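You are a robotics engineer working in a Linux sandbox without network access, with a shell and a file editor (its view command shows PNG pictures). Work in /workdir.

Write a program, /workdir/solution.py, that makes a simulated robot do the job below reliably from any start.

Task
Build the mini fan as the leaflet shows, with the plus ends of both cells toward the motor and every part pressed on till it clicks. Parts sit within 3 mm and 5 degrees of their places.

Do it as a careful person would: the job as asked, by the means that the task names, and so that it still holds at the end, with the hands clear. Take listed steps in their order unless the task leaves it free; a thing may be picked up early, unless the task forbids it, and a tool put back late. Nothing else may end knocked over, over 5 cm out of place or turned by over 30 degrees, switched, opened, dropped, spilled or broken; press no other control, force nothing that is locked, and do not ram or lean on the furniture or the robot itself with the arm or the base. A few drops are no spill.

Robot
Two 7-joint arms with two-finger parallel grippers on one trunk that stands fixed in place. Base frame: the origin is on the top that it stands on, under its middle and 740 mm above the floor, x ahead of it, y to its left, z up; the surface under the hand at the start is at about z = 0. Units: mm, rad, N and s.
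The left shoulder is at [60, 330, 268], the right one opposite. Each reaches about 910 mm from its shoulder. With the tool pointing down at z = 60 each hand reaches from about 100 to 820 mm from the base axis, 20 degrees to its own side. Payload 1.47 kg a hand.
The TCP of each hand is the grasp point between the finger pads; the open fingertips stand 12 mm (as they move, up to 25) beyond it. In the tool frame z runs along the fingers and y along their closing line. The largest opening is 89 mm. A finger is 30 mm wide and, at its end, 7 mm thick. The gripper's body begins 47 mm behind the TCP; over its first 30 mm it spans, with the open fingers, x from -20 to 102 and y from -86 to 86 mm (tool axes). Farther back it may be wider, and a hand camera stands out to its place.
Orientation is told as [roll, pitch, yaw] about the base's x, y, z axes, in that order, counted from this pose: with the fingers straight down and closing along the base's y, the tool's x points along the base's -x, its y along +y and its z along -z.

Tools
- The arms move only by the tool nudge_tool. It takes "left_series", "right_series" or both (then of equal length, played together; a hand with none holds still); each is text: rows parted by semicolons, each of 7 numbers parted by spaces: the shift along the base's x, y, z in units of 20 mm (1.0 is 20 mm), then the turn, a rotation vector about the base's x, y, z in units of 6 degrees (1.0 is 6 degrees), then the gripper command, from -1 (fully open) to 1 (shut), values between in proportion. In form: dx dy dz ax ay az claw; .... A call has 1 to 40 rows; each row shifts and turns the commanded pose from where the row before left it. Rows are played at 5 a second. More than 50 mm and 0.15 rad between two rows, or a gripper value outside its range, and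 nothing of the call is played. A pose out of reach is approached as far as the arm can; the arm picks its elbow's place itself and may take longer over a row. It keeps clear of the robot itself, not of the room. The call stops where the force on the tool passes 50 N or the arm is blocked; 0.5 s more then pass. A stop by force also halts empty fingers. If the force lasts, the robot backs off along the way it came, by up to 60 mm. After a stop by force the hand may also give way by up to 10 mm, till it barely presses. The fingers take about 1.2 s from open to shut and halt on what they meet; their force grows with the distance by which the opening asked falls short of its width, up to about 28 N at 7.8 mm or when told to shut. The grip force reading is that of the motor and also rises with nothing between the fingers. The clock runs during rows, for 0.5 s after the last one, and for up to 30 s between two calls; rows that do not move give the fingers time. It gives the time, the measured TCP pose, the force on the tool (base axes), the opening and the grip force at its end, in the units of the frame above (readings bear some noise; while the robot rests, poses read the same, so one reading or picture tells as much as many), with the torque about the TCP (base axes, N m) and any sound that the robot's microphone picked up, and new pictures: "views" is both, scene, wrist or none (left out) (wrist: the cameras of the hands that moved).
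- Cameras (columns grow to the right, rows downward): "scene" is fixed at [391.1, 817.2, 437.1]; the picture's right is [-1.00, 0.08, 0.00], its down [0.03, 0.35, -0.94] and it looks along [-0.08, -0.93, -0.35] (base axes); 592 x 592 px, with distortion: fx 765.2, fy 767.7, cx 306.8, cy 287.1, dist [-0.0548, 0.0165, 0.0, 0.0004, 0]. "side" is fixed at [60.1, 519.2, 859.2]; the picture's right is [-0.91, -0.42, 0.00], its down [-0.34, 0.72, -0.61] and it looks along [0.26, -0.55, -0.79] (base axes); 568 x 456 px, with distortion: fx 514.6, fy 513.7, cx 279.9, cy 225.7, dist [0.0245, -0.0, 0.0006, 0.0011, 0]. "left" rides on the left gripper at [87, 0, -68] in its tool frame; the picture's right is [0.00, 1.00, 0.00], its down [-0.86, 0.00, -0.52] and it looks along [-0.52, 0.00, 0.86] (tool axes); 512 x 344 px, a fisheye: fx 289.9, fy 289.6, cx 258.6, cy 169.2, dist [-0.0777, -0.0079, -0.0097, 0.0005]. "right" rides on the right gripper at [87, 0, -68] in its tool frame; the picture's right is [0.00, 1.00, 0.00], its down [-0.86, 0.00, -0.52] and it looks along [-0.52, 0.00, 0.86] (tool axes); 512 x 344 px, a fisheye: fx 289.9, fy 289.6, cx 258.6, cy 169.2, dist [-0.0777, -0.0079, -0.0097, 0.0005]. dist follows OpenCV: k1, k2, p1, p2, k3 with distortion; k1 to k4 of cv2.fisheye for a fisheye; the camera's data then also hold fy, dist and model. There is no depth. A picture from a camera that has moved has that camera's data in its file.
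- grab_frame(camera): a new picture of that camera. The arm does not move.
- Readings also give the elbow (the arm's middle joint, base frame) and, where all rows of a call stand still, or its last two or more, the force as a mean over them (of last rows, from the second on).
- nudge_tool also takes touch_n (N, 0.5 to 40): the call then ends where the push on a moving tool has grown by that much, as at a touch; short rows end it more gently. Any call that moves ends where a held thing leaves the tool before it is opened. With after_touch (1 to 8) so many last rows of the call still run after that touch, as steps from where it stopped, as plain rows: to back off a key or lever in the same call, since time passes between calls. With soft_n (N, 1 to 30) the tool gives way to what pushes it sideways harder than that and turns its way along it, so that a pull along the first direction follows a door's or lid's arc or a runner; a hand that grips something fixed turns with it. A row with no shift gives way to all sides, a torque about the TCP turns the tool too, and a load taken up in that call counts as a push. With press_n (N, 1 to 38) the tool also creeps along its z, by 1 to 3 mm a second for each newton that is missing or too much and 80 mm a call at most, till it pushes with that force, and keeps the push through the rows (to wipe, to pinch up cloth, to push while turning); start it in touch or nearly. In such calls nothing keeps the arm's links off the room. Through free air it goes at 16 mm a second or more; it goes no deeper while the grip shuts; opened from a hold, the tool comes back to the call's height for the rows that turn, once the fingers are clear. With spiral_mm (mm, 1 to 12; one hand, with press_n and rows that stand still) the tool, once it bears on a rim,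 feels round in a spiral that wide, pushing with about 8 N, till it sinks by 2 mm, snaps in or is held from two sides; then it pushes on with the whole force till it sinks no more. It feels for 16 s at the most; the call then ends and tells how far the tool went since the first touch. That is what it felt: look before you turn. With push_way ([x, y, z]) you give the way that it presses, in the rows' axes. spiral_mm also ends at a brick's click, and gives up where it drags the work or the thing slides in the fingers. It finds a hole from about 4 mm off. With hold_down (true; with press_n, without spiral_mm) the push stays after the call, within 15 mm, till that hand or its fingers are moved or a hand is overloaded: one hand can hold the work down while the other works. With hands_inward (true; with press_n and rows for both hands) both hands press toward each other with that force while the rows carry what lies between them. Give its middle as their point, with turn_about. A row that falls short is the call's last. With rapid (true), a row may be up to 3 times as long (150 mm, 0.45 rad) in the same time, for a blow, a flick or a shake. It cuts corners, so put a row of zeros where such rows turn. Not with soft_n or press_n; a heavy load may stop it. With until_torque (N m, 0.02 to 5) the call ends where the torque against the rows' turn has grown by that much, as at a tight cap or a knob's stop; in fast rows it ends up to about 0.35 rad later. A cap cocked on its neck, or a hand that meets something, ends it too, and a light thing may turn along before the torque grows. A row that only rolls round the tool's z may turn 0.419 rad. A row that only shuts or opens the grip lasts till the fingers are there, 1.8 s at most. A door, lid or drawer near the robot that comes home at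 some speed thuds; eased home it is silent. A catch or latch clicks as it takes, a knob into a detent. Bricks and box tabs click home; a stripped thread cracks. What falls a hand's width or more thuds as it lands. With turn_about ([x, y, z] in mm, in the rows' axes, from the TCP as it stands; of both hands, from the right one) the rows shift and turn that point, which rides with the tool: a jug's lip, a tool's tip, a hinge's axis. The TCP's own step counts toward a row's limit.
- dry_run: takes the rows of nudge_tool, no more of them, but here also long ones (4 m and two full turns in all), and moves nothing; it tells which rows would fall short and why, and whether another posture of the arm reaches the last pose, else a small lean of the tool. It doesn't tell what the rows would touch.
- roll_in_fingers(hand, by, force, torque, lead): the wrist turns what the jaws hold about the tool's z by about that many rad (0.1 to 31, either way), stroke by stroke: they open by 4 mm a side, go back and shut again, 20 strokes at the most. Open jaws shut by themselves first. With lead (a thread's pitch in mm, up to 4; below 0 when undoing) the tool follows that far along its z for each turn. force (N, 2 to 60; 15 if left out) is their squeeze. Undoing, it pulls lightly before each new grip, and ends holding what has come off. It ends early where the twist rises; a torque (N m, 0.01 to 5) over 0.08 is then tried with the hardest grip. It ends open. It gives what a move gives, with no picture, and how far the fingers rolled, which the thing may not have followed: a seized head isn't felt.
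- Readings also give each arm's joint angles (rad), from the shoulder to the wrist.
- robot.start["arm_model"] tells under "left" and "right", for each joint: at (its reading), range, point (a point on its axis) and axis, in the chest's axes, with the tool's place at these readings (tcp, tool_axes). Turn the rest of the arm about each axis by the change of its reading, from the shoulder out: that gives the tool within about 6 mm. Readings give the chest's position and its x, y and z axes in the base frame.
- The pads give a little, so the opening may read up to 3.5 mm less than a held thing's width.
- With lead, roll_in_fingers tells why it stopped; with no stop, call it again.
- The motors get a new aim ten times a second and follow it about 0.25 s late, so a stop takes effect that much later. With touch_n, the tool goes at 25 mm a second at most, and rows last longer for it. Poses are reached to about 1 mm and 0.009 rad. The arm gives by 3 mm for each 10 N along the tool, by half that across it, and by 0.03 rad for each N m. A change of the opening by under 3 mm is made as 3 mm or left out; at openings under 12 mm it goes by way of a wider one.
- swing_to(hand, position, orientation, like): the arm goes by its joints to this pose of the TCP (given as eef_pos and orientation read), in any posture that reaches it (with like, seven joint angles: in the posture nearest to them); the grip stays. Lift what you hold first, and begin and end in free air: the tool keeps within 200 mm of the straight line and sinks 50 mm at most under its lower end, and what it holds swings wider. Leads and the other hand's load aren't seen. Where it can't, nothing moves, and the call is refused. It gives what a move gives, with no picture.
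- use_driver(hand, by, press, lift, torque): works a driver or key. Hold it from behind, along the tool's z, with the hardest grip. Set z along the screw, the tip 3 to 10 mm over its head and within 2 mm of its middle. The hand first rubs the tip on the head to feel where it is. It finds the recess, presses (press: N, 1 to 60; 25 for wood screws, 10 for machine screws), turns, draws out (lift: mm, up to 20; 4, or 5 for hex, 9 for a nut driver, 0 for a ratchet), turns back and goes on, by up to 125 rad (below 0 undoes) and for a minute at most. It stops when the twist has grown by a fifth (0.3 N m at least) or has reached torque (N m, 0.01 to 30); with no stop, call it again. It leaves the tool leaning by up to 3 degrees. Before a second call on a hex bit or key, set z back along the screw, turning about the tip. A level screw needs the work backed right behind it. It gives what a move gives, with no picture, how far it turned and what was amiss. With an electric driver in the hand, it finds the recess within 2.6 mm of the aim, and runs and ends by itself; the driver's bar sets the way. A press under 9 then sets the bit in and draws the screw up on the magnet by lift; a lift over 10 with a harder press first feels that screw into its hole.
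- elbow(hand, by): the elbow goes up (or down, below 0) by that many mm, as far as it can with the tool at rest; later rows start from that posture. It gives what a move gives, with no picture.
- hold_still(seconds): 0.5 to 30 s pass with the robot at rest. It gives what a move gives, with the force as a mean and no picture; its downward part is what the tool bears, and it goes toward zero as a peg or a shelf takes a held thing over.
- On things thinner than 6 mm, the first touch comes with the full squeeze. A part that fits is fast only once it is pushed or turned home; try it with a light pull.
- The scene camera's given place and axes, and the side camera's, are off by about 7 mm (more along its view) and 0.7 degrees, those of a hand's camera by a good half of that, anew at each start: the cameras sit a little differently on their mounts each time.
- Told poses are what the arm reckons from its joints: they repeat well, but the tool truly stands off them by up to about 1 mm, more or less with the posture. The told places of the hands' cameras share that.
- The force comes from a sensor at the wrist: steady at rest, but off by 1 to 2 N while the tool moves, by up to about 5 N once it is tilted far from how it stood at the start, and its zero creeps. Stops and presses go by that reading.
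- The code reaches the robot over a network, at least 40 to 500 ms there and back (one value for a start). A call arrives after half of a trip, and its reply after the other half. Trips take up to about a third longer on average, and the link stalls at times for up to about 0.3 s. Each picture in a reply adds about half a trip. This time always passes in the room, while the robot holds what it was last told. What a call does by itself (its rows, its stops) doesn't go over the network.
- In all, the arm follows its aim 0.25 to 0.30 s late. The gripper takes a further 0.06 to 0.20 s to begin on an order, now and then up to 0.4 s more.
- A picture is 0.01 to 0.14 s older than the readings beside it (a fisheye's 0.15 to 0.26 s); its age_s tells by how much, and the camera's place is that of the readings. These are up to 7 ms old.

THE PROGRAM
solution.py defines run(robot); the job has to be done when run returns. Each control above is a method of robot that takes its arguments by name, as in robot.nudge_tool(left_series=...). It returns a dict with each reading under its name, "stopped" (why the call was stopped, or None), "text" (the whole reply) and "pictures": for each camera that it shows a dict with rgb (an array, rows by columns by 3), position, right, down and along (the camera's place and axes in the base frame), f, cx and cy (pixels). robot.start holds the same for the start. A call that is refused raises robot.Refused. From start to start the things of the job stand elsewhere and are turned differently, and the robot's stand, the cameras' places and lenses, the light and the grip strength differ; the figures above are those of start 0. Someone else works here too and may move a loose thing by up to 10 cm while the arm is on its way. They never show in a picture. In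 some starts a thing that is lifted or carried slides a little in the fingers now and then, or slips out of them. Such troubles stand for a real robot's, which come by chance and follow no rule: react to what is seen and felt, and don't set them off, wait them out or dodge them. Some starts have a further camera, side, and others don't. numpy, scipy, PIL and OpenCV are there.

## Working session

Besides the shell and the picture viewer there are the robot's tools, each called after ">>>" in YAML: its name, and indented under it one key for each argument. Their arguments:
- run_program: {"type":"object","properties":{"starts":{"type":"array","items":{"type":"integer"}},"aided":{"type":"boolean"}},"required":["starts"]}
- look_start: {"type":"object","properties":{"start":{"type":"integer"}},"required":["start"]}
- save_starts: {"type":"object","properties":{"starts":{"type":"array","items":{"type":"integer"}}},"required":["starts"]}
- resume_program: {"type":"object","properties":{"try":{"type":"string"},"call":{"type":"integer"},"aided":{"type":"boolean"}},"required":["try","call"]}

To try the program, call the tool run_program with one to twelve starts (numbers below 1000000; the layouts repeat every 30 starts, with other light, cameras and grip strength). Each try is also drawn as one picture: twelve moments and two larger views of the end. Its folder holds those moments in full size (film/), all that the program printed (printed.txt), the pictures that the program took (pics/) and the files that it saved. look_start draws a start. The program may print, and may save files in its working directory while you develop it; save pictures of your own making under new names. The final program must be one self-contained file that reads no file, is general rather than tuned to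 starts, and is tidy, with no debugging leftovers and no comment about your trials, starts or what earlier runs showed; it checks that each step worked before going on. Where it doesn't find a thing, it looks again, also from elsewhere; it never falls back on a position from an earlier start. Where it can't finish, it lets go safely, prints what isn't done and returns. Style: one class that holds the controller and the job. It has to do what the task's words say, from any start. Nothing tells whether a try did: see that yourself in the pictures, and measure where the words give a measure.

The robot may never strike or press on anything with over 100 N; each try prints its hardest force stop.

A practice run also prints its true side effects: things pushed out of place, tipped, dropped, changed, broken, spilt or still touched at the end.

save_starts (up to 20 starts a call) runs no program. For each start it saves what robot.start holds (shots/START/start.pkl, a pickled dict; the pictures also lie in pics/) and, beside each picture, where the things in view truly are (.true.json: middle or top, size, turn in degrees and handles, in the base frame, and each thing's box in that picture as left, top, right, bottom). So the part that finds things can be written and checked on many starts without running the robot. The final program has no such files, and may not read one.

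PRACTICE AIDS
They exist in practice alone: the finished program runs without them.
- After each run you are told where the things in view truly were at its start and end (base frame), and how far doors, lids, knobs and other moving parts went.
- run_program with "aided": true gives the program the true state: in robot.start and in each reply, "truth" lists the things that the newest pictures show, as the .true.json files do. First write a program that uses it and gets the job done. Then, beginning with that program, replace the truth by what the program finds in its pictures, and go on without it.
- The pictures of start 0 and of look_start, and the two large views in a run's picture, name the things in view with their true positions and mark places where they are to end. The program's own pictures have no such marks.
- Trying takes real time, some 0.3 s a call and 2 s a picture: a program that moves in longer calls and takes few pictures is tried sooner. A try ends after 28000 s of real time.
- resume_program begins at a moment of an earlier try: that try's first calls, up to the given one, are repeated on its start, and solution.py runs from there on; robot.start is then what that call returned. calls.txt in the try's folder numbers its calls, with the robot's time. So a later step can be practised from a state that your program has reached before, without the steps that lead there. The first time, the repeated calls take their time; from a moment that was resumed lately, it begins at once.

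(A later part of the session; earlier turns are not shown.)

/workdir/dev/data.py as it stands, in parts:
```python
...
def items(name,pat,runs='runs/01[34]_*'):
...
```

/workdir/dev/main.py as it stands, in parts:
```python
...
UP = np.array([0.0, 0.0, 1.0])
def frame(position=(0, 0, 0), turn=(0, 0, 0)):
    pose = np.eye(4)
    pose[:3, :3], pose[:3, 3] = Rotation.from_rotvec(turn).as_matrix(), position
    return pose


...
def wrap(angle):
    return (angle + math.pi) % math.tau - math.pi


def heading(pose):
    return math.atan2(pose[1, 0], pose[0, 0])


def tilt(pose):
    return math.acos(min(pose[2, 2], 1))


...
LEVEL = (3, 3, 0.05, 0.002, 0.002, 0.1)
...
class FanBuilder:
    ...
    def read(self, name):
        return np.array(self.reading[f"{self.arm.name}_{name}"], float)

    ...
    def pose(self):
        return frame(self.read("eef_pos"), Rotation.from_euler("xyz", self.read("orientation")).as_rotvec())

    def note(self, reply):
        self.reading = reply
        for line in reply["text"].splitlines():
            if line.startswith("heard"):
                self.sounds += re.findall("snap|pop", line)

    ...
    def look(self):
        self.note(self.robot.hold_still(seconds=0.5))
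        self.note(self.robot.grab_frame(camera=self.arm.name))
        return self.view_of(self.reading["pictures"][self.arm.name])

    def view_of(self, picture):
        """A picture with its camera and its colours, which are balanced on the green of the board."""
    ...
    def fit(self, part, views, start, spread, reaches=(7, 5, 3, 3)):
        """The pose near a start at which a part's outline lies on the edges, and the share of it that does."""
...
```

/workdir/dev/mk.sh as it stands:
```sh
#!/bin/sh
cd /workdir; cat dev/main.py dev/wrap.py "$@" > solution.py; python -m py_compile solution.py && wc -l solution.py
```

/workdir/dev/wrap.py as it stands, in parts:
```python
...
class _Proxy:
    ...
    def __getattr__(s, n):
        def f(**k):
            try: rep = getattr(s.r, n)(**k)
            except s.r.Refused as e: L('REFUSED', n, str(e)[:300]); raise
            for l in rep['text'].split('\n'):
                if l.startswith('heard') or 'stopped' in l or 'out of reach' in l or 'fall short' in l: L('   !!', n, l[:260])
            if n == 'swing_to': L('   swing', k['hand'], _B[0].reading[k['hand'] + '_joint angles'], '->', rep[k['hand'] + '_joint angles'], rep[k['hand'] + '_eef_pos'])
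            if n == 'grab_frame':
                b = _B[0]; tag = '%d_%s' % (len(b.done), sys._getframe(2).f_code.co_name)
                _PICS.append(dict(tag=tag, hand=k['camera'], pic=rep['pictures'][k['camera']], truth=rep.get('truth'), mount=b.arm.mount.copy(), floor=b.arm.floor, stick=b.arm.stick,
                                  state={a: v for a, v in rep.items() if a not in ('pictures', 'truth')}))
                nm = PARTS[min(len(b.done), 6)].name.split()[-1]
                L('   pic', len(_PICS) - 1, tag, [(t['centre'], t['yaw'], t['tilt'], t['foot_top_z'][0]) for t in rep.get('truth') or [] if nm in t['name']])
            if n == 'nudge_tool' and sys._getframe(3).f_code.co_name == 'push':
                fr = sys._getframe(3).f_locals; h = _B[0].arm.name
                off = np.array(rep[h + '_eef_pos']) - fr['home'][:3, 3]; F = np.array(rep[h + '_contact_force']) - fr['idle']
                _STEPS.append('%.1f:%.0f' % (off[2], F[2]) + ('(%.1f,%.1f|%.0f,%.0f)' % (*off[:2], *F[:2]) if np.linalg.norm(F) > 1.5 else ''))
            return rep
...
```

```bash
cd /workdir && sed -n 420,850p dev/main.py
```

```text
                self.rise(90)
                self.grip(FULL_OPENING)
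                return
        raise RuntimeError("the board was not felt")

    def calibrate(self):
        """Finds the board's height, the stick and the camera's place on the hand."""
        arm = self.arm
        for number in range(4):
            if number:
                self.overview(number)
            arm.stick = self.sight_stick(self.wide_view)
            if arm.stick is None:
                continue
            beside = placed(arm.stick, [-40 * arm.side, 70, 0])
            self.feel_board(self.free_spot([self.wide_view], beside, 35))
            arm.stick[2, 3] = arm.floor
            signs = []
            for turn, ahead, height in ((90, 40, 95), (180, 55, 90), (180, 15, 47), (90, 20, 47),
                                        (0, 15, 47), (0, 55, 90)):
                pose = arm.stick @ spin(math.pi / 2 + arm.side * math.radians(turn)) @ frame([ahead, 0, height])
                self.move(pose, step=45)
                signs += self.signs(self.look(), 18 if len(signs) < 7 else 8)
                if signs:
                    stick, arm.mount = arm.stick, np.zeros(6)
                    misses = self.adjust(signs, 20, 4)
            if signs and np.sum(misses < 1) >= 15:
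                self.adjust([sign for sign, miss in zip(signs, misses) if miss < 1.5], 20, 4)
                return
            arm.mount = np.zeros(6)
        raise RuntimeError("the stick was not found")

    def inspect(self, part):
        """Looks at the stick near a part's seat, and follows it where it has shifted in its cradle."""
        self.rise(100)
        self.grip(FULL_OPENING)
        self.move(self.stand(placed(self.arm.stick, [0.55 * part.seat[0], 0, 0]), 105, self.arm.side * math.pi / 2))
        view, before = self.look(), self.arm.stick
        signs = self.signs(view, 3)
        if len(signs) > 1 and self.adjust(signs, 0.6, 0).max() > 1.5:
            self.arm.stick = before
        return view

    # ------------------------------------------------------------------ finding parts

    def outline(self, view, shapes, pose):
        """For each shape: its colour, points on its visible edge, their pixels and their outward directions."""
        local = np.linalg.inv(self.camera(view)) @ pose

        def straight(points):
            seen = placed(local, points)
            return (seen[:, :2] / np.maximum(seen[:, 2:], 1) * view.f).astype(np.float32)

        whole = cv2.convexHull(straight(np.vstack([points for _, _, points in shapes])))
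        for kind, colour, points in shapes:
            if kind != "solid" and local[:3, 2] @ local[:3, 3] > 0:
                continue
            hull = cv2.convexHull(straight(points), returnPoints=False)[:, 0]
            loop = points[np.r_[hull, hull[0]]]
            run = np.r_[0, np.cumsum(np.linalg.norm(np.diff(straight(loop), axis=0), axis=1))]
            at = np.linspace(0, run[-1], int(np.clip(run[-1] / 3, 24, 120)), endpoint=False)
            edge, onward = (np.stack([np.interp(s, run, values) for values in loop.T], 1) for s in (at, at + 0.1))
            pixels = self.project(view, placed(pose, edge))
            along = self.project(view, placed(pose, onward)) - pixels
            outward = along[:, ::-1] * [1, -1] / np.maximum(np.linalg.norm(along, axis=1), 1e-9)[:, None]
            keep = ((pixels > 5) & (pixels < np.array(view.rgb.shape[1::-1]) - 6)).all(1)
            if kind == "solid":
                keep &= [cv2.pointPolygonTest(whole, point, True) < 0.7 for point in straight(edge).tolist()]
            if keep.any():
                yield (kind, colour), edge[keep], pixels[keep], outward[keep] * (-1 if kind == "hole" else 1)

    def edges(self, view, colour, pixels, outward, reach):
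        """How many pixels outward of each point its colour ends, and whether it does so clearly."""
        steps = np.arange(-reach - 3, reach + 3.1, 0.5)
        lines = pixels[:, None] + outward[:, None] * steps[:, None]
        inside, n = self.sample(view.masks[colour], lines), len(steps) - 12
        drop = sum(inside[:, 6 - k:6 - k + n] - inside[:, 6 + k:6 + k + n] for k in (1, 2, 3, 4)) / 4
        best, each = np.argmax(drop - 0.25 * np.abs(steps[6:-6]) / reach, axis=1), np.arange(len(pixels))
        across = self.sample(view.rgb, lines)[each[:, None], best[:, None] + np.arange(1, 12)]
        own = across[:, :4].mean(1) + 1
        change = own - across[:, -2:].mean(1)
        change -= 0.93 * own * ((change * own).sum(1) / (own * own).sum(1))[:, None]  # shading is no edge
        slope = np.maximum(np.einsum("nkc,nc->nk", -np.diff(across, axis=1), change), 0) ** 2 + 1e-6
        return steps[best + 6] + slope @ np.arange(-2.25, 2.3, 0.5) / slope.sum(1), drop[each, best] > 0.5

    def fit(self, part, views, start, spread, reaches=(7, 5, 3, 3)):
        """The pose near a start at which a part's outline lies on the edges, and the share of it that does."""
        spread, change = np.array(spread, float), np.zeros(6)
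        if part.free is not None:
            spread[3 + part.free] = 0.001
        prior, probes = np.diag(spread ** -2), np.array([0.1] * 3 + [0.002] * 3)

        def moved(by):
            return start @ frame(by[:3], by[3:])

        for reach in reaches:
            found, nearby = [], [moved(change + probe) for probe in np.diag(probes)]
            for view in views:
                for (kind, colour), edge, pixels, outward in self.outline(view, part.shapes, moved(change)):
                    shifts = self.project(view, np.stack([placed(pose, edge) for pose in nearby])) - pixels
                    found.append(((shifts * outward).sum(2).T / probes, np.full(len(edge), kind + colour),
                                  *self.edges(view, colour, pixels, outward, reach)))
            if not found:
                return start, 0
            slopes, shape, offset, clear = map(np.concatenate, zip(*found))
            miss = offset
            for _ in range(6):
                weighted = slopes.T * (clear * 4 / (reach ** 2 + 25 * miss ** 2))
                step = np.linalg.solve(weighted @ slopes + prior, weighted @ offset - prior @ change)
                miss = offset - slopes @ step
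            change += step
        good = clear & (np.abs(miss) < 1.4)
        return moved(change), sum(good[shape == name].mean() for name in set(shape)) / len(part.shapes)

    def seat(self, part):
        return self.arm.stick @ frame(part.seat)

    def surface(self, xy):
        """The height of the board, or of the table beside it."""
        return self.arm.floor - (0 if self.on_map(self.board, xy) else BOARD_THICKNESS)

    def sight(self, part, view):
        """Patches in a view that may be the part, the likeliest first."""
        height, length, breadth = part.blob
        colour = part.shapes[0][1]
        mask = self.plan(view, view.masks[colour], height) > 0.5
        mask[np.flatnonzero(self.board.any(1)).max() + 5:] = False  # the leaflet's pictures stand behind the board
        if colour == "grey":
            mask &= cv2.dilate(self.plan(view, view.masks["blue"], height), np.ones((25, 25))) < 0.5
        taken = [self.seat(other)[:2, 3] for other in self.done if other.shapes is part.shapes]
        for bay in taken:
            mask &= np.abs((MAP - bay) @ self.arm.stick[:2, :2] / [29, 11]).max(2) > 1
        blobs = list(self.blobs(cv2.morphologyEx(mask.astype(np.uint8), cv2.MORPH_OPEN, np.ones((2, 2)))))
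        for blob in blobs:
            blob.misfit = abs(math.log(blob.length / length)) + abs(math.log(blob.breadth / breadth))
        blobs = [blob for blob in blobs if blob.misfit < 0.95]
        return sorted(blobs, key=lambda blob: blob.misfit + self.over_stick(blob.xy)
                      + 2 * (self.surface(blob.xy) < self.arm.floor))

    def over_stick(self, xy):
        x, y = (xy - self.arm.stick[:2, 3]) @ self.arm.stick[:2, :2]
        return abs(x - STICK.middle) < STICK.length / 2 and abs(y) < STICK.breadth / 2 + 5

    def locate(self, part, views, blob):
        """A part's pose from the patch that shows it, or None where its outline does not fit."""
        floor, ahead = self.surface(blob.xy), heading(self.arm.stick)
        base = frame([*blob.xy, floor + part.rests[-1]])
        if part.free == 2:
            starts = [spin(ahead)] + [spin(ahead + k * math.pi / 2) @ frame(turn=[0.45, 0, 0]) for k in range(4)]
        elif part.free == 0:
            starts = [spin(yaw) @ frame([5.5, 0, 0]) for yaw in (blob.yaw, blob.yaw + math.pi)]
        elif blob.length > 2 * blob.breadth:
            starts = [spin(blob.yaw)]
        else:
            starts = [spin(ahead + k * math.pi / 6) for k in range(6)]
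        pose, share = max((self.fit(part, views, base @ start, LOOSE, (20, 14, 10, 7, 5, 3, 3)) for start in starts),
                          key=lambda result: result[1])
        if share < 0.6:
            return None
        if part.free == 2:
            pose = frame(pose[:3, 3], shortest_turn(UP, pose[:3, 2])) @ spin(ahead)
        elif part.free == 0:
            pose = frame(pose[:3, 3], heading(pose) * UP) @ frame(turn=[0, -math.asin(pose[2, 0]), 0])
        elif math.cos(heading(pose) - ahead) < 0:
            pose = pose @ spin(math.pi)
        for rest in part.rests:
            if tilt(pose) < 0.08 and abs(pose[2, 3] - floor - rest) < 2.5:
                level = self.fit(part, views, frame([*pose[:2, 3], floor + rest], heading(pose) * UP), LEVEL)
                if level[1] > share - 0.15:
                    return level[0]
        return pose

    def survey(self, part, xy):
        """Looks closely at a place from two sides; the part's pose, or None."""
        yaw = self.arm.side * math.pi / 2
        ahead = 55 * spin(yaw)[:2, 0]
        self.swing(self.stand(xy + ahead, 120, yaw))
        above = self.look()
        blobs = [blob for blob in self.sight(part, above) if np.linalg.norm(blob.xy - xy) < 30]
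        if not blobs:
            return None
        self.move(self.stand(blobs[0].xy, 75, yaw))
        self.near_views = [above, self.look()]
        return self.locate(part, self.near_views, blobs[0])

    def find(self, part, again):
        """Finds a part with the hand that is nearer to it; looks over the board anew where it must."""
        for number in (None, 0, 0, 1, 2, 3)[again:]:
            if number is not None:
                self.overview(number)
            for blob in self.sight(part, self.wide_view)[:1 if number is None else 3]:
                arm = min(self.arms, key=lambda arm: np.linalg.norm(blob.xy - arm.shoulder) - 80 * (arm is self.arm))
                if arm is not self.arm:
                    self.use(arm)
                    self.swing(self.stand(arm.stick[:2, 3], 135, arm.side * math.pi / 2))
                    self.inspect(part)
                pose = self.survey(part, blob.xy)
                if pose is not None:
                    return pose
        raise RuntimeError(f"the {part.name} was not found")

    # ------------------------------------------------------------------ taking and fitting parts

    def finger_points(self, opening):
        """The corners and sides of both fingertips, in the hand's frame."""
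        return np.array([[x, side * (opening / 2 + y), -self.fingertip(opening)]
                         for x in (-15, -7, 0, 7, 15) for y in (0, 8) for side in (1, -1)])

    def grasps(self, part, pose):
        """Hand poses that take a part, with their openings, the best first."""
        room, nominal = self.clearance(self.near_views), self.arm.side * math.pi / 2
        out = np.r_[pose[:2, 3] - self.arm.shoulder, 0]
        outward = np.cross(UP, out) / np.linalg.norm(out)
        lean = max(185 - np.linalg.norm(out), 0) / 230
        is_round = part.shapes[0][0] == "solid" and part.blob[1] < 1.2 * part.blob[2]
        options = []
        for turn in range(0, 360, 15 if is_round else 180):
            for gap in (20, 9):
                for extra in (0, 0.08, 0.17):
                    opening = min(part.width + gap, FULL_OPENING)
                    pinch = pose @ frame((part.hold - self.fingertip(part.width) + 3) * UP, math.radians(turn) * UP)
                    hand = frame(pinch[:3, 3], outward * (lean + extra)) @ frame(-pinch[:3, 3]) @ pinch
                    hand = hand @ frame((self.fingertip(part.width) - 3) * UP)
                    low = placed(hand, self.finger_points(part.width + 4))[:, 2].min() - self.surface(pose[:2, 3])
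                    hand = frame(max(1 - low, 0) * UP) @ hand
                    tips = placed(hand, self.finger_points(opening))
                    cost = 10 * np.mean(self.on_map(room, tips) < 1) * (part.free != 0) + 0.5 * (gap < 20)
                    cost += 30 * extra + 20 * abs(hand[2, 1]) + 2 * max(1 - low, 0)
                    cost += 0.5 * abs(wrap(heading(hand) - nominal)) + 20 * max(abs(self.wrist(hand)) - 2.7, 0)
                    if part.free != 2:
                        cost += 2 * abs(math.sin(math.radians(turn)))
                    options.append((cost, hand, opening))
        return [option[1:] for option in sorted(options, key=lambda option: option[0])]

    def holding(self):
        """Whether the part is still between the fingers."""
        if self.held and self.read("opening") < self.held.part.width - 5:
            self.held = None
        return self.held is not None

    def let_go(self):
        self.held = None
        self.grip(min(self.read("opening") + 14, FULL_OPENING))
        self.move(self.pose @ frame(25 * UP), step=12)

    def pick(self, part, pose):
        """Takes hold of a part and notes how it lies in the hand; False if that failed."""
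        for hand, opening in self.grasps(part, pose)[:40]:
            above = hand @ frame(45 * UP)
            if self.in_reach(above, hand):
                break
        else:
            raise RuntimeError(f"the {part.name} is out of reach")
        self.arm.claw = 1 - 2 * opening / FULL_OPENING
        self.move(above)
        level = tilt(pose) < 0.02 and tilt(hand) < 0.02
        if not self.land(hand, touch_n=6):
            return False
        seen, share = self.fit(part, [self.look()], pose, LEVEL if level else HELD)
        if share < 0.4 or np.linalg.norm(seen[:3, 3] - pose[:3, 3]) > 3:
            return False
        self.grip(0)
        view = self.look()
        if abs(self.read("opening") - part.width) > 3:
            self.let_go()
            return False
        pose = self.fit(part, [view], seen, LEVEL if level else HELD)[0]
        inward = np.linalg.inv(view.hand)
        self.held = Record(part=part, pose=inward @ pose, look=inward @ self.fit(part, [view], pose, HELD)[0])
        return True

    def check_hold(self):
        """Looks at the held part and follows it where it has slid in the fingers."""
        held, view = self.held, self.look()
        before = view.hand @ held.look
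        now, share = self.fit(held.part, [view], before, HELD, (24, 16, 10, 7, 5, 3, 3))
        points = held.part.shapes[0][2]
        shift = self.project(view, placed(now, points)) - self.project(view, placed(before, points))
        if share > 0.4 and np.linalg.norm(shift, axis=1).max() > 2.2:
            look = np.linalg.inv(view.hand) @ now
            held.pose, held.look = look @ np.linalg.inv(held.look) @ held.pose, look

    def hand_for(self, place):
        """The hand's pose at which the held part is at a place; a round part turns as suits the hand."""
        part, pose = self.held.part, self.held.pose
        if part.free is not None:
            flip = pose[0, 0] < 0 if part.free == 0 else place[1, 0] * self.arm.side < 0
            plain = spin(math.pi * flip)
            turn = shortest_turn(plain[:3, part.free], pose[:3, part.free])
            pose = frame(pose[:3, 3], turn) @ plain
        return place @ np.linalg.inv(pose)

    def carry(self, hand):
        """Lifts the held part over all that is on its way and takes it above a hand pose."""
        start, end, socket = self.pose[:2, 3], hand[:2, 3], self.seat(PARTS[0])[:2, 3]
        passes_head = np.linalg.norm(np.linspace(start, end, 50) - socket, axis=1).min() < 100
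        clear = 9 + (min(STICK.head, 34 + 3 * len(self.done)) if passes_head and self.done else STICK.height)
        body = placed(self.held.pose, np.vstack([points for _, _, points in self.held.part.shapes]))
        body = np.vstack([body, self.finger_points(self.held.part.width)])
        height = clear - min((body @ pose[2, :3]).min() for pose in (self.pose, hand))
        above = hand.copy()
        above[2, 3] = max(self.arm.floor + height, self.pose[2, 3])
        return self.rise(height, step=15) and self.holding() and self.move(above, step=25) and self.holding()

    def push(self, home, most, guided):
        """Feels its way straight down to a pose, giving way sideways, until the part clicks or will not go.

        Ends with the push taken off, and tells how far above the pose it ended.
        """
        idle, aim = self.read("contact_force"), self.pose[:3, 3]
        outward = (aim[:2] - self.arm.shoulder) / np.linalg.norm(aim[:2] - self.arm.shoulder)
        touched, load, height = False, 0, math.inf
        for _ in range(45):
            force, off = self.read("contact_force") - idle, self.pose[:3, 3] - home[:3, 3]
            height = off[2]
            if self.clicked() and height < 1.5 or force[2] > (most if height < guided else 12) or height < -4:
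                break
            if self.held and not self.holding():
                break
            touching = np.linalg.norm(force) > 1.2
            touched |= touching
            sideways = 0.12 * force[:2] if touching else -0.5 * off[:2] * (not touched)
            bearing = force[2] if force[2] > 1 else 0
            sideways, load = sideways - 0.23 * (bearing - load) * outward, bearing  # the arm bends outward under load
            step = np.r_[sideways, -2 if not touched else -1 if force[2] < 5 else -1.5]
            aim = aim + step
            if not self.shift(step):
                aim = self.pose[:3, 3]
        self.shift(self.pose[:3, 3] - aim)
        return height

    def set_down(self):
        """Stands the held part on a bare spot of the board and lets go."""
        part = self.held.part
        spot = self.free_spot(self.near_views, self.pose[:3, 3], part.blob[1] / 2 + 25)
        hand = self.hand_for(frame([*spot, self.arm.floor + part.rests[0]], heading(self.arm.stick) * UP))
        if self.carry(hand) and self.move(frame(6 * UP) @ hand, step=5, touch_n=5):
            self.move(frame(-3 * UP) @ hand, step=1, touch_n=3)
        self.let_go()

    def awkward(self, hand):
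        """Whether the fingers would be in the way at the seat with the hand so."""
        return tilt(hand) > 0.2 or abs((np.linalg.inv(self.arm.stick) @ hand)[1, 0]) > 0.55

    def insert(self, part):
        """Takes the held part to its seat and pushes it in; True if it was left there."""
        if not self.awkward(self.hand_for(self.seat(part))):
            for along, across in ((0, 0), (0, 0), (1.3, 0), (-1.3, 0), (0, 1.3), (0, -1.3), (2.6, 0), (-2.6, 0)):
                place = self.seat(part) @ frame([along, across, 0])
                if not self.carry(self.hand_for(place)):
                    break
                self.check_hold()
                home = self.hand_for(place)
                if not self.holding() or self.awkward(home):
                    break
                self.land(frame((part.entry + 2.5) * UP) @ home, touch_n=6)
                height = self.push(home, 22, part.guided)
                if not self.holding():
                    break
                if self.clicked() or height < part.guided:
                    self.let_go()
                    return True
        if self.holding():
            self.set_down()
        return False

    def press(self, part):
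        """Presses a part that sits in its seat home with the fingertips."""
        home = self.seat(part) @ frame((part.top + self.fingertip(part.thumb)) * UP)
        home = frame(home[:3, 3], self.arm.side * math.pi / 2 * UP)
        self.grip(part.thumb)
        self.move(frame(35 * UP) @ home)
        self.land(frame((part.guided + 4) * UP) @ home, touch_n=6)
        self.push(home, 28, part.guided + 1)
        self.move(frame(25 * UP) @ self.pose, step=12)

    def sits(self, part, pose, above):
        """Whether a part is at its seat, or at most this far above it."""
        off = np.linalg.inv(self.seat(part)) @ pose
        axis = 0 if part.free == 0 else 2
        return (np.hypot(*off[:2, 3]) < 2.5 and -3 < off[2, 3] < above and off[axis, axis] > math.cos(0.03 * above + 0.02)
                and (part.free is not None or abs(off[1, 0]) < 0.1))

    def build_in(self, part):
        """Fits one part, starting over whenever it is lost or will not go in."""
        self.sounds = []
        for attempt in range(7):
            pose = self.find(part, again=attempt > 0)
            if not self.sits(part, pose, part.guided + 1) and not (self.pick(part, pose) and self.insert(part)):
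                self.held = None
                self.rise(90)
                continue
            for pressed in (False, True, True):
                if pressed or not self.clicked():
                    self.press(part)
                pose, share = self.fit(part, [self.inspect(part)], self.seat(part), (1, 1, 2, 0.05, 0.05, 0.05))
                if self.clicked() and share > 0.3 and self.sits(part, pose, 2.2):
                    self.done.append(part)
                    return
        raise RuntimeError(f"the {part.name} did not click home")

    # ------------------------------------------------------------------ the job

    def run(self):
        try:
            for self.arm in self.arms:
                self.park()
            for arm in self.arms:
                self.use(arm)
                self.calibrate()
            for part in PARTS:
                self.build_in(part)
            print("The fan is built: all seven parts clicked home.")
        except (RuntimeError, self.robot.Refused) as trouble:
            print(f"Stopped: {trouble}. Not fitted:", ", ".join(part.name for part in PARTS[len(self.done):]))
        try:
            if self.holding():
                self.set_down()
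            self.park()
        except (RuntimeError, self.robot.Refused) as trouble:
            print(f"The hand could not be parked: {trouble}.")


def run(robot):
    FanBuilder(robot).run()
```

```bash
cd /workdir && cat t.py; cat dev/dm.py; cat dev/data.py | head -60
```

```text
import sys,pickle,glob,re,time; sys.path.insert(0,'dev')
from main import *
import main
np.set_printoptions(suppress=True,linewidth=200)
CAL=pickle.load(open('cal.pkl','rb'))
for f in sorted(glob.glob('runs/01[34]_*/data.pkl')):
    D=pickle.load(open(f,'rb')); b=FanBuilder(Record(start=None)); 
    def V(d):
        b.arm=b.arms[d['hand']=='right']; b.reading=d['state']; return b.view_of(d['pic'])
    for a in b.arms:
        c=CAL.get((f,a.name),CAL[f,'right'])[1]; a.stick=frame([c[0],c[1],c[2]-11.5],[0,0,c[3]-math.pi/2]); a.floor=c[2]-11.5
    for d in D:
        if d['tag'].startswith('over_') and d['hand']=='right':
            v=V(d); s=b.sight_stick(v); print(f,d['tag'],(s[:2,3]-b.arm.stick[:2,3]).round(1),round(math.degrees(heading(s)),1))
            b.arm.mount=CAL[f,d['hand']][0]
            for p in PARTS:
                print('    ',p.name,[(x.xy.round().tolist(),round(x.length),round(x.breadth),round(x.misfit,2)) for x in b.sight(p,v)])
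            break
    if b.board is None: continue
    for a in b.arms: a.mount=CAL.get((f,a.name),CAL[f,'right'])[0]
    for d0,d1 in zip(D,D[1:]):
        if d0['tag'].endswith('look0') and d1['tag'].endswith('look1'):
            p=PARTS[int(d0['tag'][0])]; vs=[V(d0),V(d1)]; xy=b.pose[:2,3]; t0=time.time()
            bl=[x for x in b.sight(p,vs[0]) if np.linalg.norm(x.xy-xy)<30]
            if not bl: print('   none',d0['tag']); continue
            P=b.locate(p,vs,bl[0])
            t=min([t for t in d1['truth'] if p.name.split()[-1] in t['name']],key=lambda t:np.linalg.norm(np.array(t['centre'][:2])-xy))
            print('      ',d0['tag'],None if P is None else ((P[:2,3]-t['centre'][:2]).round(1),round(P[2,3]-b.arm.floor,1),Rotation.from_matrix(P[:3,:3]).as_euler('xyz',degrees=True).round(1)),'%.1fs'%(time.time()-t0))
import sys,pickle,cv2,numpy as np,glob,re
# dm.py out cols scale run:tagregex ...
out,cols,sc=sys.argv[1],int(sys.argv[2]),float(sys.argv[3])
ims=[]
for a in sys.argv[4:]:
    run,pat=a.split(':',1); crop=None
    if '@' in pat: pat,c=pat.split('@'); crop=list(map(int,c.split(',')))
    for f in sorted(glob.glob(f'/workdir/runs/{run}/data.pkl')):
      for d in pickle.load(open(f,'rb')):
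        if re.fullmatch(pat,d['tag']):
            im=d['pic']['rgb'][::-1,::-1,::-1]
            if crop: im=im[crop[1]:crop[3],crop[0]:crop[2]]
            im=cv2.resize(np.ascontiguousarray(im),None,fx=sc,fy=sc,interpolation=cv2.INTER_CUBIC if sc>1 else cv2.INTER_AREA)
            cv2.putText(im,f.split('/')[-2].split('start')[1]+' '+d['tag'],(5,16),0,0.5,(0,255,255),1); ims.append(im)
h=max(i.shape[0] for i in ims);w=max(i.shape[1] for i in ims)
W=np.zeros((h*((len(ims)+cols-1)//cols),w*cols,3),np.uint8)
for i,im in enumerate(ims): W[h*(i//cols):h*(i//cols)+im.shape[0],w*(i%cols):w*(i%cols)+im.shape[1]]=im
cv2.imwrite(out,W)
import sys,pickle,glob,re; sys.path.insert(0,'/workdir/dev')
from vis import *
CAL=pickle.load(open('/workdir/cal.pkl','rb'))
def items(name,pat,runs='runs/01[34]_*'):
    for f in sorted(glob.glob(runs+'/data.pkl')):
        for d in pickle.load(open(f,'rb')):
            if name in d['tag'] and re.search(pat,d['tag']) and (f,d['hand']) in CAL and not ('start15' in f and d['hand']=='left'):
                tr=[t for t in d['truth'] if name in t['name']]
                if not tr: continue
                t=min(tr,key=lambda t:np.linalg.norm(np.array(t['centre'])-d['state'][d['hand']+'_eef_pos']))
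                T=frame([*t['centre'][:2],t['foot_top_z'][0]],[0,0,math.radians(t['yaw'])])
                yield f[5:-9]+' '+d['tag'],make_view(d['pic'],CAL[f,d['hand']][0]),T,t,d
def draw(dbg,view,sc=3,half=(85,75)):
    pts=np.vstack([d[1] for d in dbg if d[0] is view]); c=np.clip((pts.min(0)+pts.max(0))/2,half,np.array([512,344])-half).astype(int); o=c-half
    im=cv2.resize(view.rgb[o[1]:o[1]+2*half[1],o[0]:o[0]+2*half[0],::-1].astype(np.uint8),None,fx=sc,fy=sc,interpolation=cv2.INTER_CUBIC)
    for v,uv,n,off,ok,_ in dbg:
        if v is not view: continue
        for p,q,k in zip(uv,uv+n*off[:,None],ok):
            P=tuple(np.rint((p-o+.5)*sc).astype(int).tolist());Q=tuple(np.rint((q-o+.5)*sc).astype(int).tolist())
            if k: cv2.line(im,P,Q,(0,0,255),1)
            cv2.circle(im,P,1,(255,255,255) if k else (0,0,0),-1)
    return np.ascontiguousarray(im[::-1,::-1])
def sheet(ims,cols,out):
    ims=ims+[ims[0]*0]*(-len(ims)%cols); cv2.imwrite(out,np.vstack([np.hstack(ims[i:i+cols]) for i in range(0,len(ims),cols)]))
```

View /workdir/start0/pics/000_side.png

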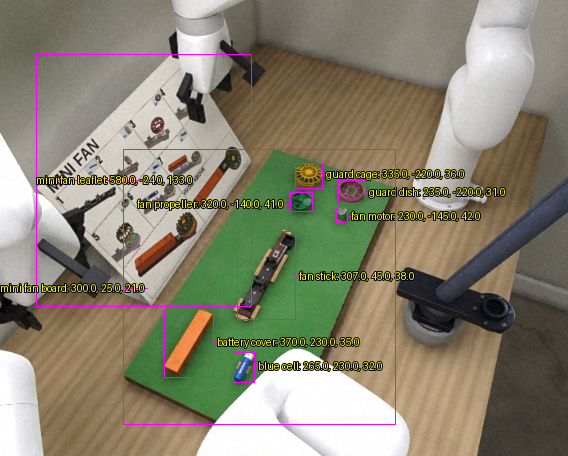

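```bash
cd /workdir && python - <<'E'
s=open('dev/main.py').read()
s=s.replace("""        if share < 0.6:
            return None
        if part.free == 2:""","""        if share < 0.5:
            return None
        if part.free == 2:""")
s=s.replace("""            if tilt(pose) < 0.08 and abs(pose[2, 3] - floor - rest) < 2.5:
                level = self.fit(part, views, frame([*pose[:2, 3], floor + rest], heading(pose) * UP), LEVEL)
                if level[1] > share - 0.15:""","""            if tilt(pose) < 0.25 and abs(pose[2, 3] - floor - rest) < 4.5:
                level = self.fit(part, views, frame([*pose[:2, 3], floor + rest], heading(pose) * UP), LEVEL)
                if level[1] > share - 0.15:""")
open('dev/main.py','w').write(s)
E
dev/mk.sh; timeout 500 python t.py 2>&1 | grep -E "look0|none" | awk '{$1=$1};1' | head -80
```

```text
903 solution.py
0motor_look0 (array([1. , 0.7]), np.float64(-0.0), array([ -0. , -0. , -90.7])) 0.2s
1dish_look0 (array([0.5, 0.6]), np.float64(0.0), array([ -0. , 0. , -90.4])) 0.2s
2propeller_look0 (array([ 1.3, -0.2]), np.float64(10.0), array([ -0. , -0. , -90.1])) 0.1s
3cage_look0 (array([0.8, 0.7]), np.float64(-0.0), array([ -0. , 0. , -90.1])) 0.1s
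4cell_look0 (array([-0.1, -0.6]), np.float64(7.0), array([ 0. , -0. , -90.1])) 0.1s
5cell_look0 (array([-0.6, -0.5]), np.float64(7.0), array([ 0. , -0. , -90.1])) 0.1s
6cover_look0 (array([-0.4, -0.1]), np.float64(-0.0), array([ -0. , -0. , -90.1])) 0.1s
0motor_look0 (array([0.8, 0.3]), np.float64(0.0), array([ -0., -0., -86.])) 0.2s
1dish_look0 (array([ 0.9, -0.2]), np.float64(-0.0), array([ -0. , -0. , -90.4])) 0.2s
2propeller_look0 (array([ 0.7, -0.6]), np.float64(10.0), array([ -0. , -0. , -89.9])) 0.1s
3cage_look0 (array([0.4, 0.1]), np.float64(-0.0), array([ -0. , -0. , -89.9])) 0.1s
4cell_look0 (array([ 0.2, -1.5]), np.float64(7.0), array([ 0. , -0. , -90.2])) 0.1s
5cell_look0 (array([-0.1, -0.9]), np.float64(7.0), array([ -0. , -0. , -89.6])) 0.1s
6cover_look0 (array([-0. , -0.9]), np.float64(0.0), array([ -0. , 0. , -89.6])) 0.1s
0motor_look0 (array([-0.1, 0.3]), np.float64(-0.0), array([ -0. , -0. , -90.8])) 0.2s
1dish_look0 None 0.2s
1dish_look0 (array([-0.2, -0.2]), np.float64(-0.0), array([ -0., 0., -90.])) 0.2s
2propeller_look0 (array([-0.1, 0.1]), np.float64(10.0), array([ -0., 0., -90.])) 0.1s
3cage_look0 (array([0.1, 0.3]), np.float64(-0.0), array([ -0., 0., -90.])) 0.1s
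4cell_look0 (array([-0.2, 0.4]), np.float64(7.0), array([ 0., 0., -90.])) 0.1s
5cell_look0 (array([-1. , 0.5]), np.float64(7.0), array([ -0. , 0. , -89.9])) 0.1s
6cover_look0 (array([-0.2, 0.2]), np.float64(-0.0), array([ -0. , 0. , -90.1])) 0.1s
0motor_look0 (array([ 0.3, -0.6]), np.float64(0.0), array([ -0. , -0. , -89.9])) 0.2s
1dish_look0 (array([ 0.6, -0.6]), np.float64(0.0), array([ -0. , 0. , -90.4])) 0.2s
2propeller_look0 (array([ 0.2, -0.6]), np.float64(10.0), array([ -0. , 0. , -90.1])) 0.1s
3cage_look0 (array([-0.1, -0.2]), np.float64(0.0), array([ -0. , 0. , -90.1])) 0.1s
4cell_look0 (array([ 0.3, -0.6]), np.float64(7.0), array([ 0., 0., -90.])) 0.1s
5cell_look0 (array([ 0.5, -0.4]), np.float64(7.0), array([ 0., -0., -90.])) 0.1s
5cell_look0 (array([ 0.4, -0.5]), np.float64(7.0), array([ -0. , 0. , -89.9])) 0.1s
6cover_look0 (array([ 0.6, -1.2]), np.float64(0.0), array([ 0. , -0. , -90.1])) 0.1s
0motor_look0 (array([-0.2, 0.6]), np.float64(-0.0), array([ 0. , -0. , -89.6])) 0.2s
1dish_look0 (array([0.1, 0.4]), np.float64(-0.0), array([ -0. , 0. , -89.7])) 0.2s
2propeller_look0 (array([-0.1, 0.5]), np.float64(10.0), array([ -0. , 0. , -89.4])) 0.1s
3cage_look0 (array([0.3, 0.2]), np.float64(-0.0), array([ -0. , 0. , -89.4])) 0.1s
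4cell_look0 (array([0.1, 0.9]), np.float64(8.9), array([ 0. , 2.3, -88.9])) 0.1s
5cell_look0 (array([ 0.6, -0.1]), np.float64(7.0), array([ 0. , -0. , -89.7])) 0.1s
6cover_look0 (array([-2. , -0.1]), np.float64(-2.0), array([-10.1, -0.6, -89.4])) 0.1s
0motor_look0 (array([0.5, 0.2]), np.float64(-0.0), array([ -0. , 0. , -90.6])) 0.2s
1dish_look0 (array([0.6, 0.4]), np.float64(-0.0), array([ -0. , 0. , -89.7])) 0.2s
2propeller_look0 (array([0.6, 0.1]), np.float64(10.0), array([ -0., 0., -90.])) 0.1s
3cage_look0 (array([0.6, 0.2]), np.float64(-0.0), array([ -0., 0., -90.])) 0.1s
4cell_look0 (array([-0. , 0.4]), np.float64(7.0), array([ 0. , 0. , -90.2])) 0.1s
5cell_look0 (array([0. , 0.3]), np.float64(7.0), array([ 0. , 0. , -90.1])) 0.1s
6cover_look0 (array([0.3, 0.3]), np.float64(-0.0), array([ -0., 0., -90.])) 0.1s
0motor_look0 (array([-0.1, 0.2]), np.float64(-0.0), array([ -0. , -0. , -89.7])) 0.2s
0motor_look0 (array([1.2, 0.8]), np.float64(0.0), array([ -0. , -0. , -90.4])) 0.2s
1dish_look0 (array([-0.3, -1.5]), np.float64(0.0), array([ -0. , -0. , -89.7])) 0.2s
2propeller_look0 (array([-0.3, -0.8]), np.float64(10.0), array([ -0. , -0. , -89.6])) 0.1s
3cage_look0 (array([-0.4, -1.3]), np.float64(-0.0), array([ -0. , 0. , -89.6])) 0.1s
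4cell_look0 (array([-0.6, -1.2]), np.float64(7.0), array([ 0. , -0. , -89.5])) 0.1s
5cell_look0 (array([-1. , -1.4]), np.float64(7.0), array([ 0. , -0. , -89.5])) 0.1s
6cover_look0 (array([-0.5, -1.1]), np.float64(-0.0), array([ -0. , 0. , -89.5])) 0.1s
0motor_look0 (array([-0.3, 0.8]), np.float64(-0.0), array([ 0. , -0. , -91.1])) 0.2s
1dish_look0 (array([0.3, 0.5]), np.float64(0.0), array([ -0. , -0. , -91.5])) 0.2s
2propeller_look0 (array([-0. , 0.7]), np.float64(10.0), array([ -0. , -0. , -90.2])) 0.1s
3cage_look0 (array([0.3, 0.7]), np.float64(0.0), array([ 0. , -0. , -90.2])) 0.1s
4cell_look0 (array([-0. , 0.5]), np.float64(7.0), array([ -0. , 0. , -90.1])) 0.1s
5cell_look0 (array([ 0.4, -0.7]), np.float64(4.7), array([ 0. , -1.7, -90.9])) 0.1s
6cover_look0 (array([0.3, 1.6]), np.float64(2.0), array([ 3.3, -0.2, -90.4])) 0.1s
0motor_look0 (array([0.3, 0.7]), np.float64(0.0), array([ -0. , -0. , -90.1])) 0.2s
1dish_look0 (array([0.3, 0.6]), np.float64(-0.0), array([ -0. , 0. , -89.8])) 0.2s
1dish_look0 (array([-0.3, 0.1]), np.float64(-0.0), array([ -0. , 0. , -89.2])) 0.2s
2propeller_look0 (array([0.2, 0.5]), np.float64(10.0), array([ -0. , 0. , -89.8])) 0.1s
3cage_look0 (array([0.3, 0.5]), np.float64(0.0), array([ -0. , 0. , -89.8])) 0.1s
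4cell_look0 (array([-0.5, 0.5]), np.float64(7.0), array([ 0. , 0. , -90.1])) 0.1s
5cell_look0 (array([-0.4, 0.7]), np.float64(7.0), array([ 0. , 0. , -89.8])) 0.1s
6cover_look0 (array([-0.2, 0.4]), np.float64(-0.0), array([ -0. , 0. , -89.9])) 0.1s
0motor_look0 (array([0.1, 0.8]), np.float64(-0.0), array([ -0. , -0. , -90.3])) 0.2s
1dish_look0 (array([0.2, 0.5]), np.float64(-0.0), array([ -0. , 0. , -89.2])) 0.2s
2propeller_look0 (array([0.3, 0.8]), np.float64(10.0), array([ -0., 0., -90.])) 0.1s
3cage_look0 (array([0.1, 0.6]), np.float64(-0.0), array([ -0., 0., -90.])) 0.1s
4cell_look0 (array([-0.6, 0.8]), np.float64(7.0), array([ 0. , 0. , -89.9])) 0.1s
5cell_look0 (array([-0.5, 0.7]), np.float64(7.0), array([ -0., 0., -90.])) 0.1s
6cover_look0 (array([0.1, 1. ]), np.float64(-0.0), array([ -0. , 0. , -89.9])) 0.1s
6cover_look0 (array([0.2, 1. ]), np.float64(-0.0), array([ -0. , 0. , -90.2])) 0.1s
```

>>> run_program:
  starts: [0,8]
  aided: true

```text
start 0: the program ran to its end; ended at 14 s after 8 calls; force stops 0; side effects: none; picture: runs/016_start0/film.png
truly, at the start (base frame, mm): fan motor middle [230.0, -145.0, 42.0], turned -90.0 degrees; guard dish middle [235.0, -220.0, 31.0], turned -90.0 degrees; fan propeller middle [320.0, -140.0, 41.0], turned -90.0 degrees; guard cage middle [335.0, -220.0, 36.0], turned -90.0 degrees; blue cell middle [215.0, 230.0, 32.0], turned -90.0 degrees; blue cell middle [265.0, 230.0, 32.0], turned -90.0 degrees; battery cover middle [370.0, 230.0, 35.0], turned -90.0 degrees; mini fan leaflet middle [580.0, -24.0, 133.0], turned -90.0 degrees; fan stick middle [307.0, 45.0, 38.0], turned -90.0 degrees; mini fan board middle [300.0, 25.0, 21.0], turned -90.0 degrees
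truly, at the end (base frame, mm): fan motor middle [230.0, -145.0, 42.0], turned -90.0 degrees; guard dish middle [235.0, -220.0, 31.0], turned -90.0 degrees; fan propeller middle [320.0, -140.0, 41.0], turned -90.0 degrees; guard cage middle [335.0, -220.0, 36.0], turned -90.0 degrees; blue cell middle [215.0, 230.0, 32.0], turned -90.0 degrees; blue cell middle [265.0, 230.0, 32.0], turned -90.0 degrees; battery cover middle [370.0, 230.0, 35.0], turned -90.0 degrees; fan stick middle [307.0, 45.0, 38.0], turned -90.0 degrees; mini fan board middle [300.0, 25.0, 21.0], turned -90.0 degrees; mini fan leaflet middle [580.0, -24.0, 133.0], turned -90.0 degrees
CRASH me])
           ~~~~~~~~~~~~^^^^^^^^^^^^^^^^^^^^^^^^^^^^^^^^^^^^^^^^^
  File "solution.py", line 284, in view_of
    told=told, arm=self.arm, hand=self.pose, dist=picture["dist"],
                                  ^^^^^^^^^
  File "solution.py", line 129, in pose
    return frame(self.read("eef_pos"), Rotation.from_euler("xyz", self.read("orientation")).as_rotvec())
                 ~~~~~~~~~^^^^^^^^^^^
  File "solution.py", line 125, in read
    return np.array(self.reading[f"{self.arm.name}_{name}"], float)
                    ~~~~~~~~~~~~^^^^^^^^^^^^^^^^^^^^^^^^^^^
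KeyError: 'left_eef_pos'

start 8: the program ran to its end; ended at 14 s after 8 calls; force stops 0; side effects: none; picture: runs/016_start8/film.png
truly, at the start (base frame, mm): fan motor middle [230.0, -95.0, 42.0], turned -90.0 degrees; guard dish middle [235.0, -170.0, 31.0], turned -90.0 degrees; fan propeller middle [320.0, -90.0, 41.0], turned -90.0 degrees; guard cage middle [335.0, -170.0, 36.0], turned -90.0 degrees; blue cell middle [215.0, 280.0, 32.0], turned -90.0 degrees; blue cell middle [265.0, 280.0, 32.0], turned -90.0 degrees; battery cover middle [370.0, 280.0, 35.0], turned -90.0 degrees; mini fan leaflet middle [581.0, 119.0, 133.0], turned -90.0 degrees; fan stick middle [307.0, 95.0, 38.0], turned -90.0 degrees; mini fan board middle [300.0, 75.0, 21.0], turned -90.0 degrees
truly, at the end (base frame, mm): fan motor middle [230.0, -95.0, 42.0], turned -90.0 degrees; guard dish middle [235.0, -170.0, 31.0], turned -90.0 degrees; fan propeller middle [320.0, -90.0, 41.0], turned -90.0 degrees; guard cage middle [335.0, -170.0, 36.0], turned -90.0 degrees; blue cell middle [215.0, 280.0, 32.0], turned -90.0 degrees; blue cell middle [265.0, 280.0, 32.0], turned -90.0 degrees; battery cover middle [370.0, 280.0, 35.0], turned -90.0 degrees; fan stick middle [307.0, 95.0, 38.0], turned -90.0 degrees; mini fan board middle [300.0, 75.0, 21.0], turned -90.0 degrees; mini fan leaflet middle [581.0, 119.0, 133.0], turned -90.0 degrees
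CRASH me])
           ~~~~~~~~~~~~^^^^^^^^^^^^^^^^^^^^^^^^^^^^^^^^^^^^^^^^^
  File "solution.py", line 284, in view_of
    told=told, arm=self.arm, hand=self.pose, dist=picture["dist"],
                                  ^^^^^^^^^
  File "solution.py", line 129, in pose
    return frame(self.read("eef_pos"), Rotation.from_euler("xyz", self.read("orientation")).as_rotvec())
                 ~~~~~~~~~^^^^^^^^^^^
  File "solution.py", line 125, in read
    return np.array(self.reading[f"{self.arm.name}_{name}"], float)
                    ~~~~~~~~~~~~^^^^^^^^^^^^^^^^^^^^^^^^^^^
KeyError: 'left_eef_pos'
```

```bash
cd /workdir && python - <<'E'
s=open('dev/main.py').read()
s=s.replace("""        self.note(self.robot.grab_frame(camera=self.arm.name))
        return self.view_of(self.reading["pictures"][self.arm.name])""","""        return self.view_of(self.robot.grab_frame(camera=self.arm.name)["pictures"][self.arm.name])""")
open('dev/main.py','w').write(s)
s=open('dev/wrap.py').read()
s=s.replace("state={a: v for a, v in rep.items() if a not in ('pictures', 'truth')}","state={a: v for a, v in b.reading.items() if a not in ('pictures', 'truth')}")
open('dev/wrap.py','w').write(s)
E
dev/mk.sh; cat runs/016_start0/log.txt | head -20
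```

```text
902 solution.py
1.6    swing left [-1.499, 1.154, 2.318, 2.061, -0.801, 1.936, -2.264] -> [-0.646, -0.639, -0.047, 2.281, -0.026, 1.501, -2.255] [279.8, 520.2, 340.2]
6.9    swing right [0.311, -0.265, 0.218, 1.972, 0.058, 1.426, -2.628] -> [-0.658, -0.641, -0.04, 2.281, -0.024, 1.501, -2.251] [279.0, -520.5, 340.5]
8.8    swing left [-0.646, -0.639, -0.047, 2.281, -0.026, 1.501, -2.253] -> [0.981, -0.469, -0.052, 2.281, -0.03, 1.328, -2.203] [269.3, 59.2, 299.5]
13.5    pic 0 0_overview [([230.0, -145.0, 42.0], -90.0, 0, 25.0)]
None Traceback (most recent call last):
  File "solution.py", line 900, in run
    try: TEST(b) if 'TEST' in globals() else b.run()
                                             ~~~~~^^
  File "solution.py", line 828, in run
    self.use(arm)
    ~~~~~~~~^^^^^
  File "solution.py", line 253, in use
    self.overview()
    ~~~~~~~~~~~~~^^
  File "solution.py", line 335, in overview
    self.wide_view = self.look()
                     ~~~~~~~~~^^
  File "solution.py", line 260, in look
    return self.view_of(self.reading["pictures"][self.arm.name])
           ~~~~~~~~~~~~^^^^^^^^^^^^^^^^^^^^^^^^^^^^^^^^^^^^^^^^^
```

>>> run_program:
  starts: [0,8]
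  aided: true

```text
start 0: the program ran to its end; ended at 465 s after 413 calls; force stops 0; side effects: none; picture: runs/017_start0/film.png
truly, at the start (base frame, mm): fan motor middle [230.0, -145.0, 42.0], turned -90.0 degrees; guard dish middle [235.0, -220.0, 31.0], turned -90.0 degrees; fan propeller middle [320.0, -140.0, 41.0], turned -90.0 degrees; guard cage middle [335.0, -220.0, 36.0], turned -90.0 degrees; blue cell middle [215.0, 230.0, 32.0], turned -90.0 degrees; blue cell middle [265.0, 230.0, 32.0], turned -90.0 degrees; battery cover middle [370.0, 230.0, 35.0], turned -90.0 degrees; mini fan leaflet middle [580.0, -24.0, 133.0], turned -90.0 degrees; fan stick middle [307.0, 45.0, 38.0], turned -90.0 degrees; mini fan board middle [300.0, 25.0, 21.0], turned -90.0 degrees
truly, at the end (base frame, mm): fan motor middle [302.0, -36.0, 45.0], turned -87.0 degrees; guard dish middle [302.0, -36.0, 47.0], turned -94.0 degrees; fan propeller middle [302.0, -36.0, 61.0], turned -90.0 degrees; guard cage middle [302.0, -36.0, 60.0], turned -90.0 degrees; blue cell middle [309.0, 108.0, 45.0], turned -90.0 degrees; battery cover middle [309.0, 80.0, 45.0], turned -90.0 degrees
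The fan is built: all seven parts clicked home.

start 8: the program ran to its end; ended at 779 s after 635 calls; force stops 0; side effects: none; picture: runs/017_start8/film.png
truly, at the start (base frame, mm): fan motor middle [230.0, -95.0, 42.0], turned -90.0 degrees; guard dish middle [235.0, -170.0, 31.0], turned -90.0 degrees; fan propeller middle [320.0, -90.0, 41.0], turned -90.0 degrees; guard cage middle [335.0, -170.0, 36.0], turned -90.0 degrees; blue cell middle [215.0, 280.0, 32.0], turned -90.0 degrees; blue cell middle [265.0, 280.0, 32.0], turned -90.0 degrees; battery cover middle [370.0, 280.0, 35.0], turned -90.0 degrees; mini fan leaflet middle [581.0, 119.0, 133.0], turned -90.0 degrees; fan stick middle [307.0, 95.0, 38.0], turned -90.0 degrees; mini fan board middle [300.0, 75.0, 21.0], turned -90.0 degrees
truly, at the end (base frame, mm): fan motor middle [303.0, 14.0, 45.0], turned -89.0 degrees; guard dish middle [303.0, 14.0, 47.0], turned -90.0 degrees; fan propeller middle [303.0, 14.0, 61.0], turned -90.0 degrees; guard cage middle [303.0, 14.0, 60.0], turned -95.0 degrees; blue cell middle [311.0, 158.0, 50.0], turned -90.0 degrees; blue cell middle [311.0, 102.0, 45.0], turned -90.0 degrees; battery cover middle [370.0, 280.0, 35.0], turned -90.0 degrees
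Stopped: the second cell did not click home. Not fitted: second cell, cover
```

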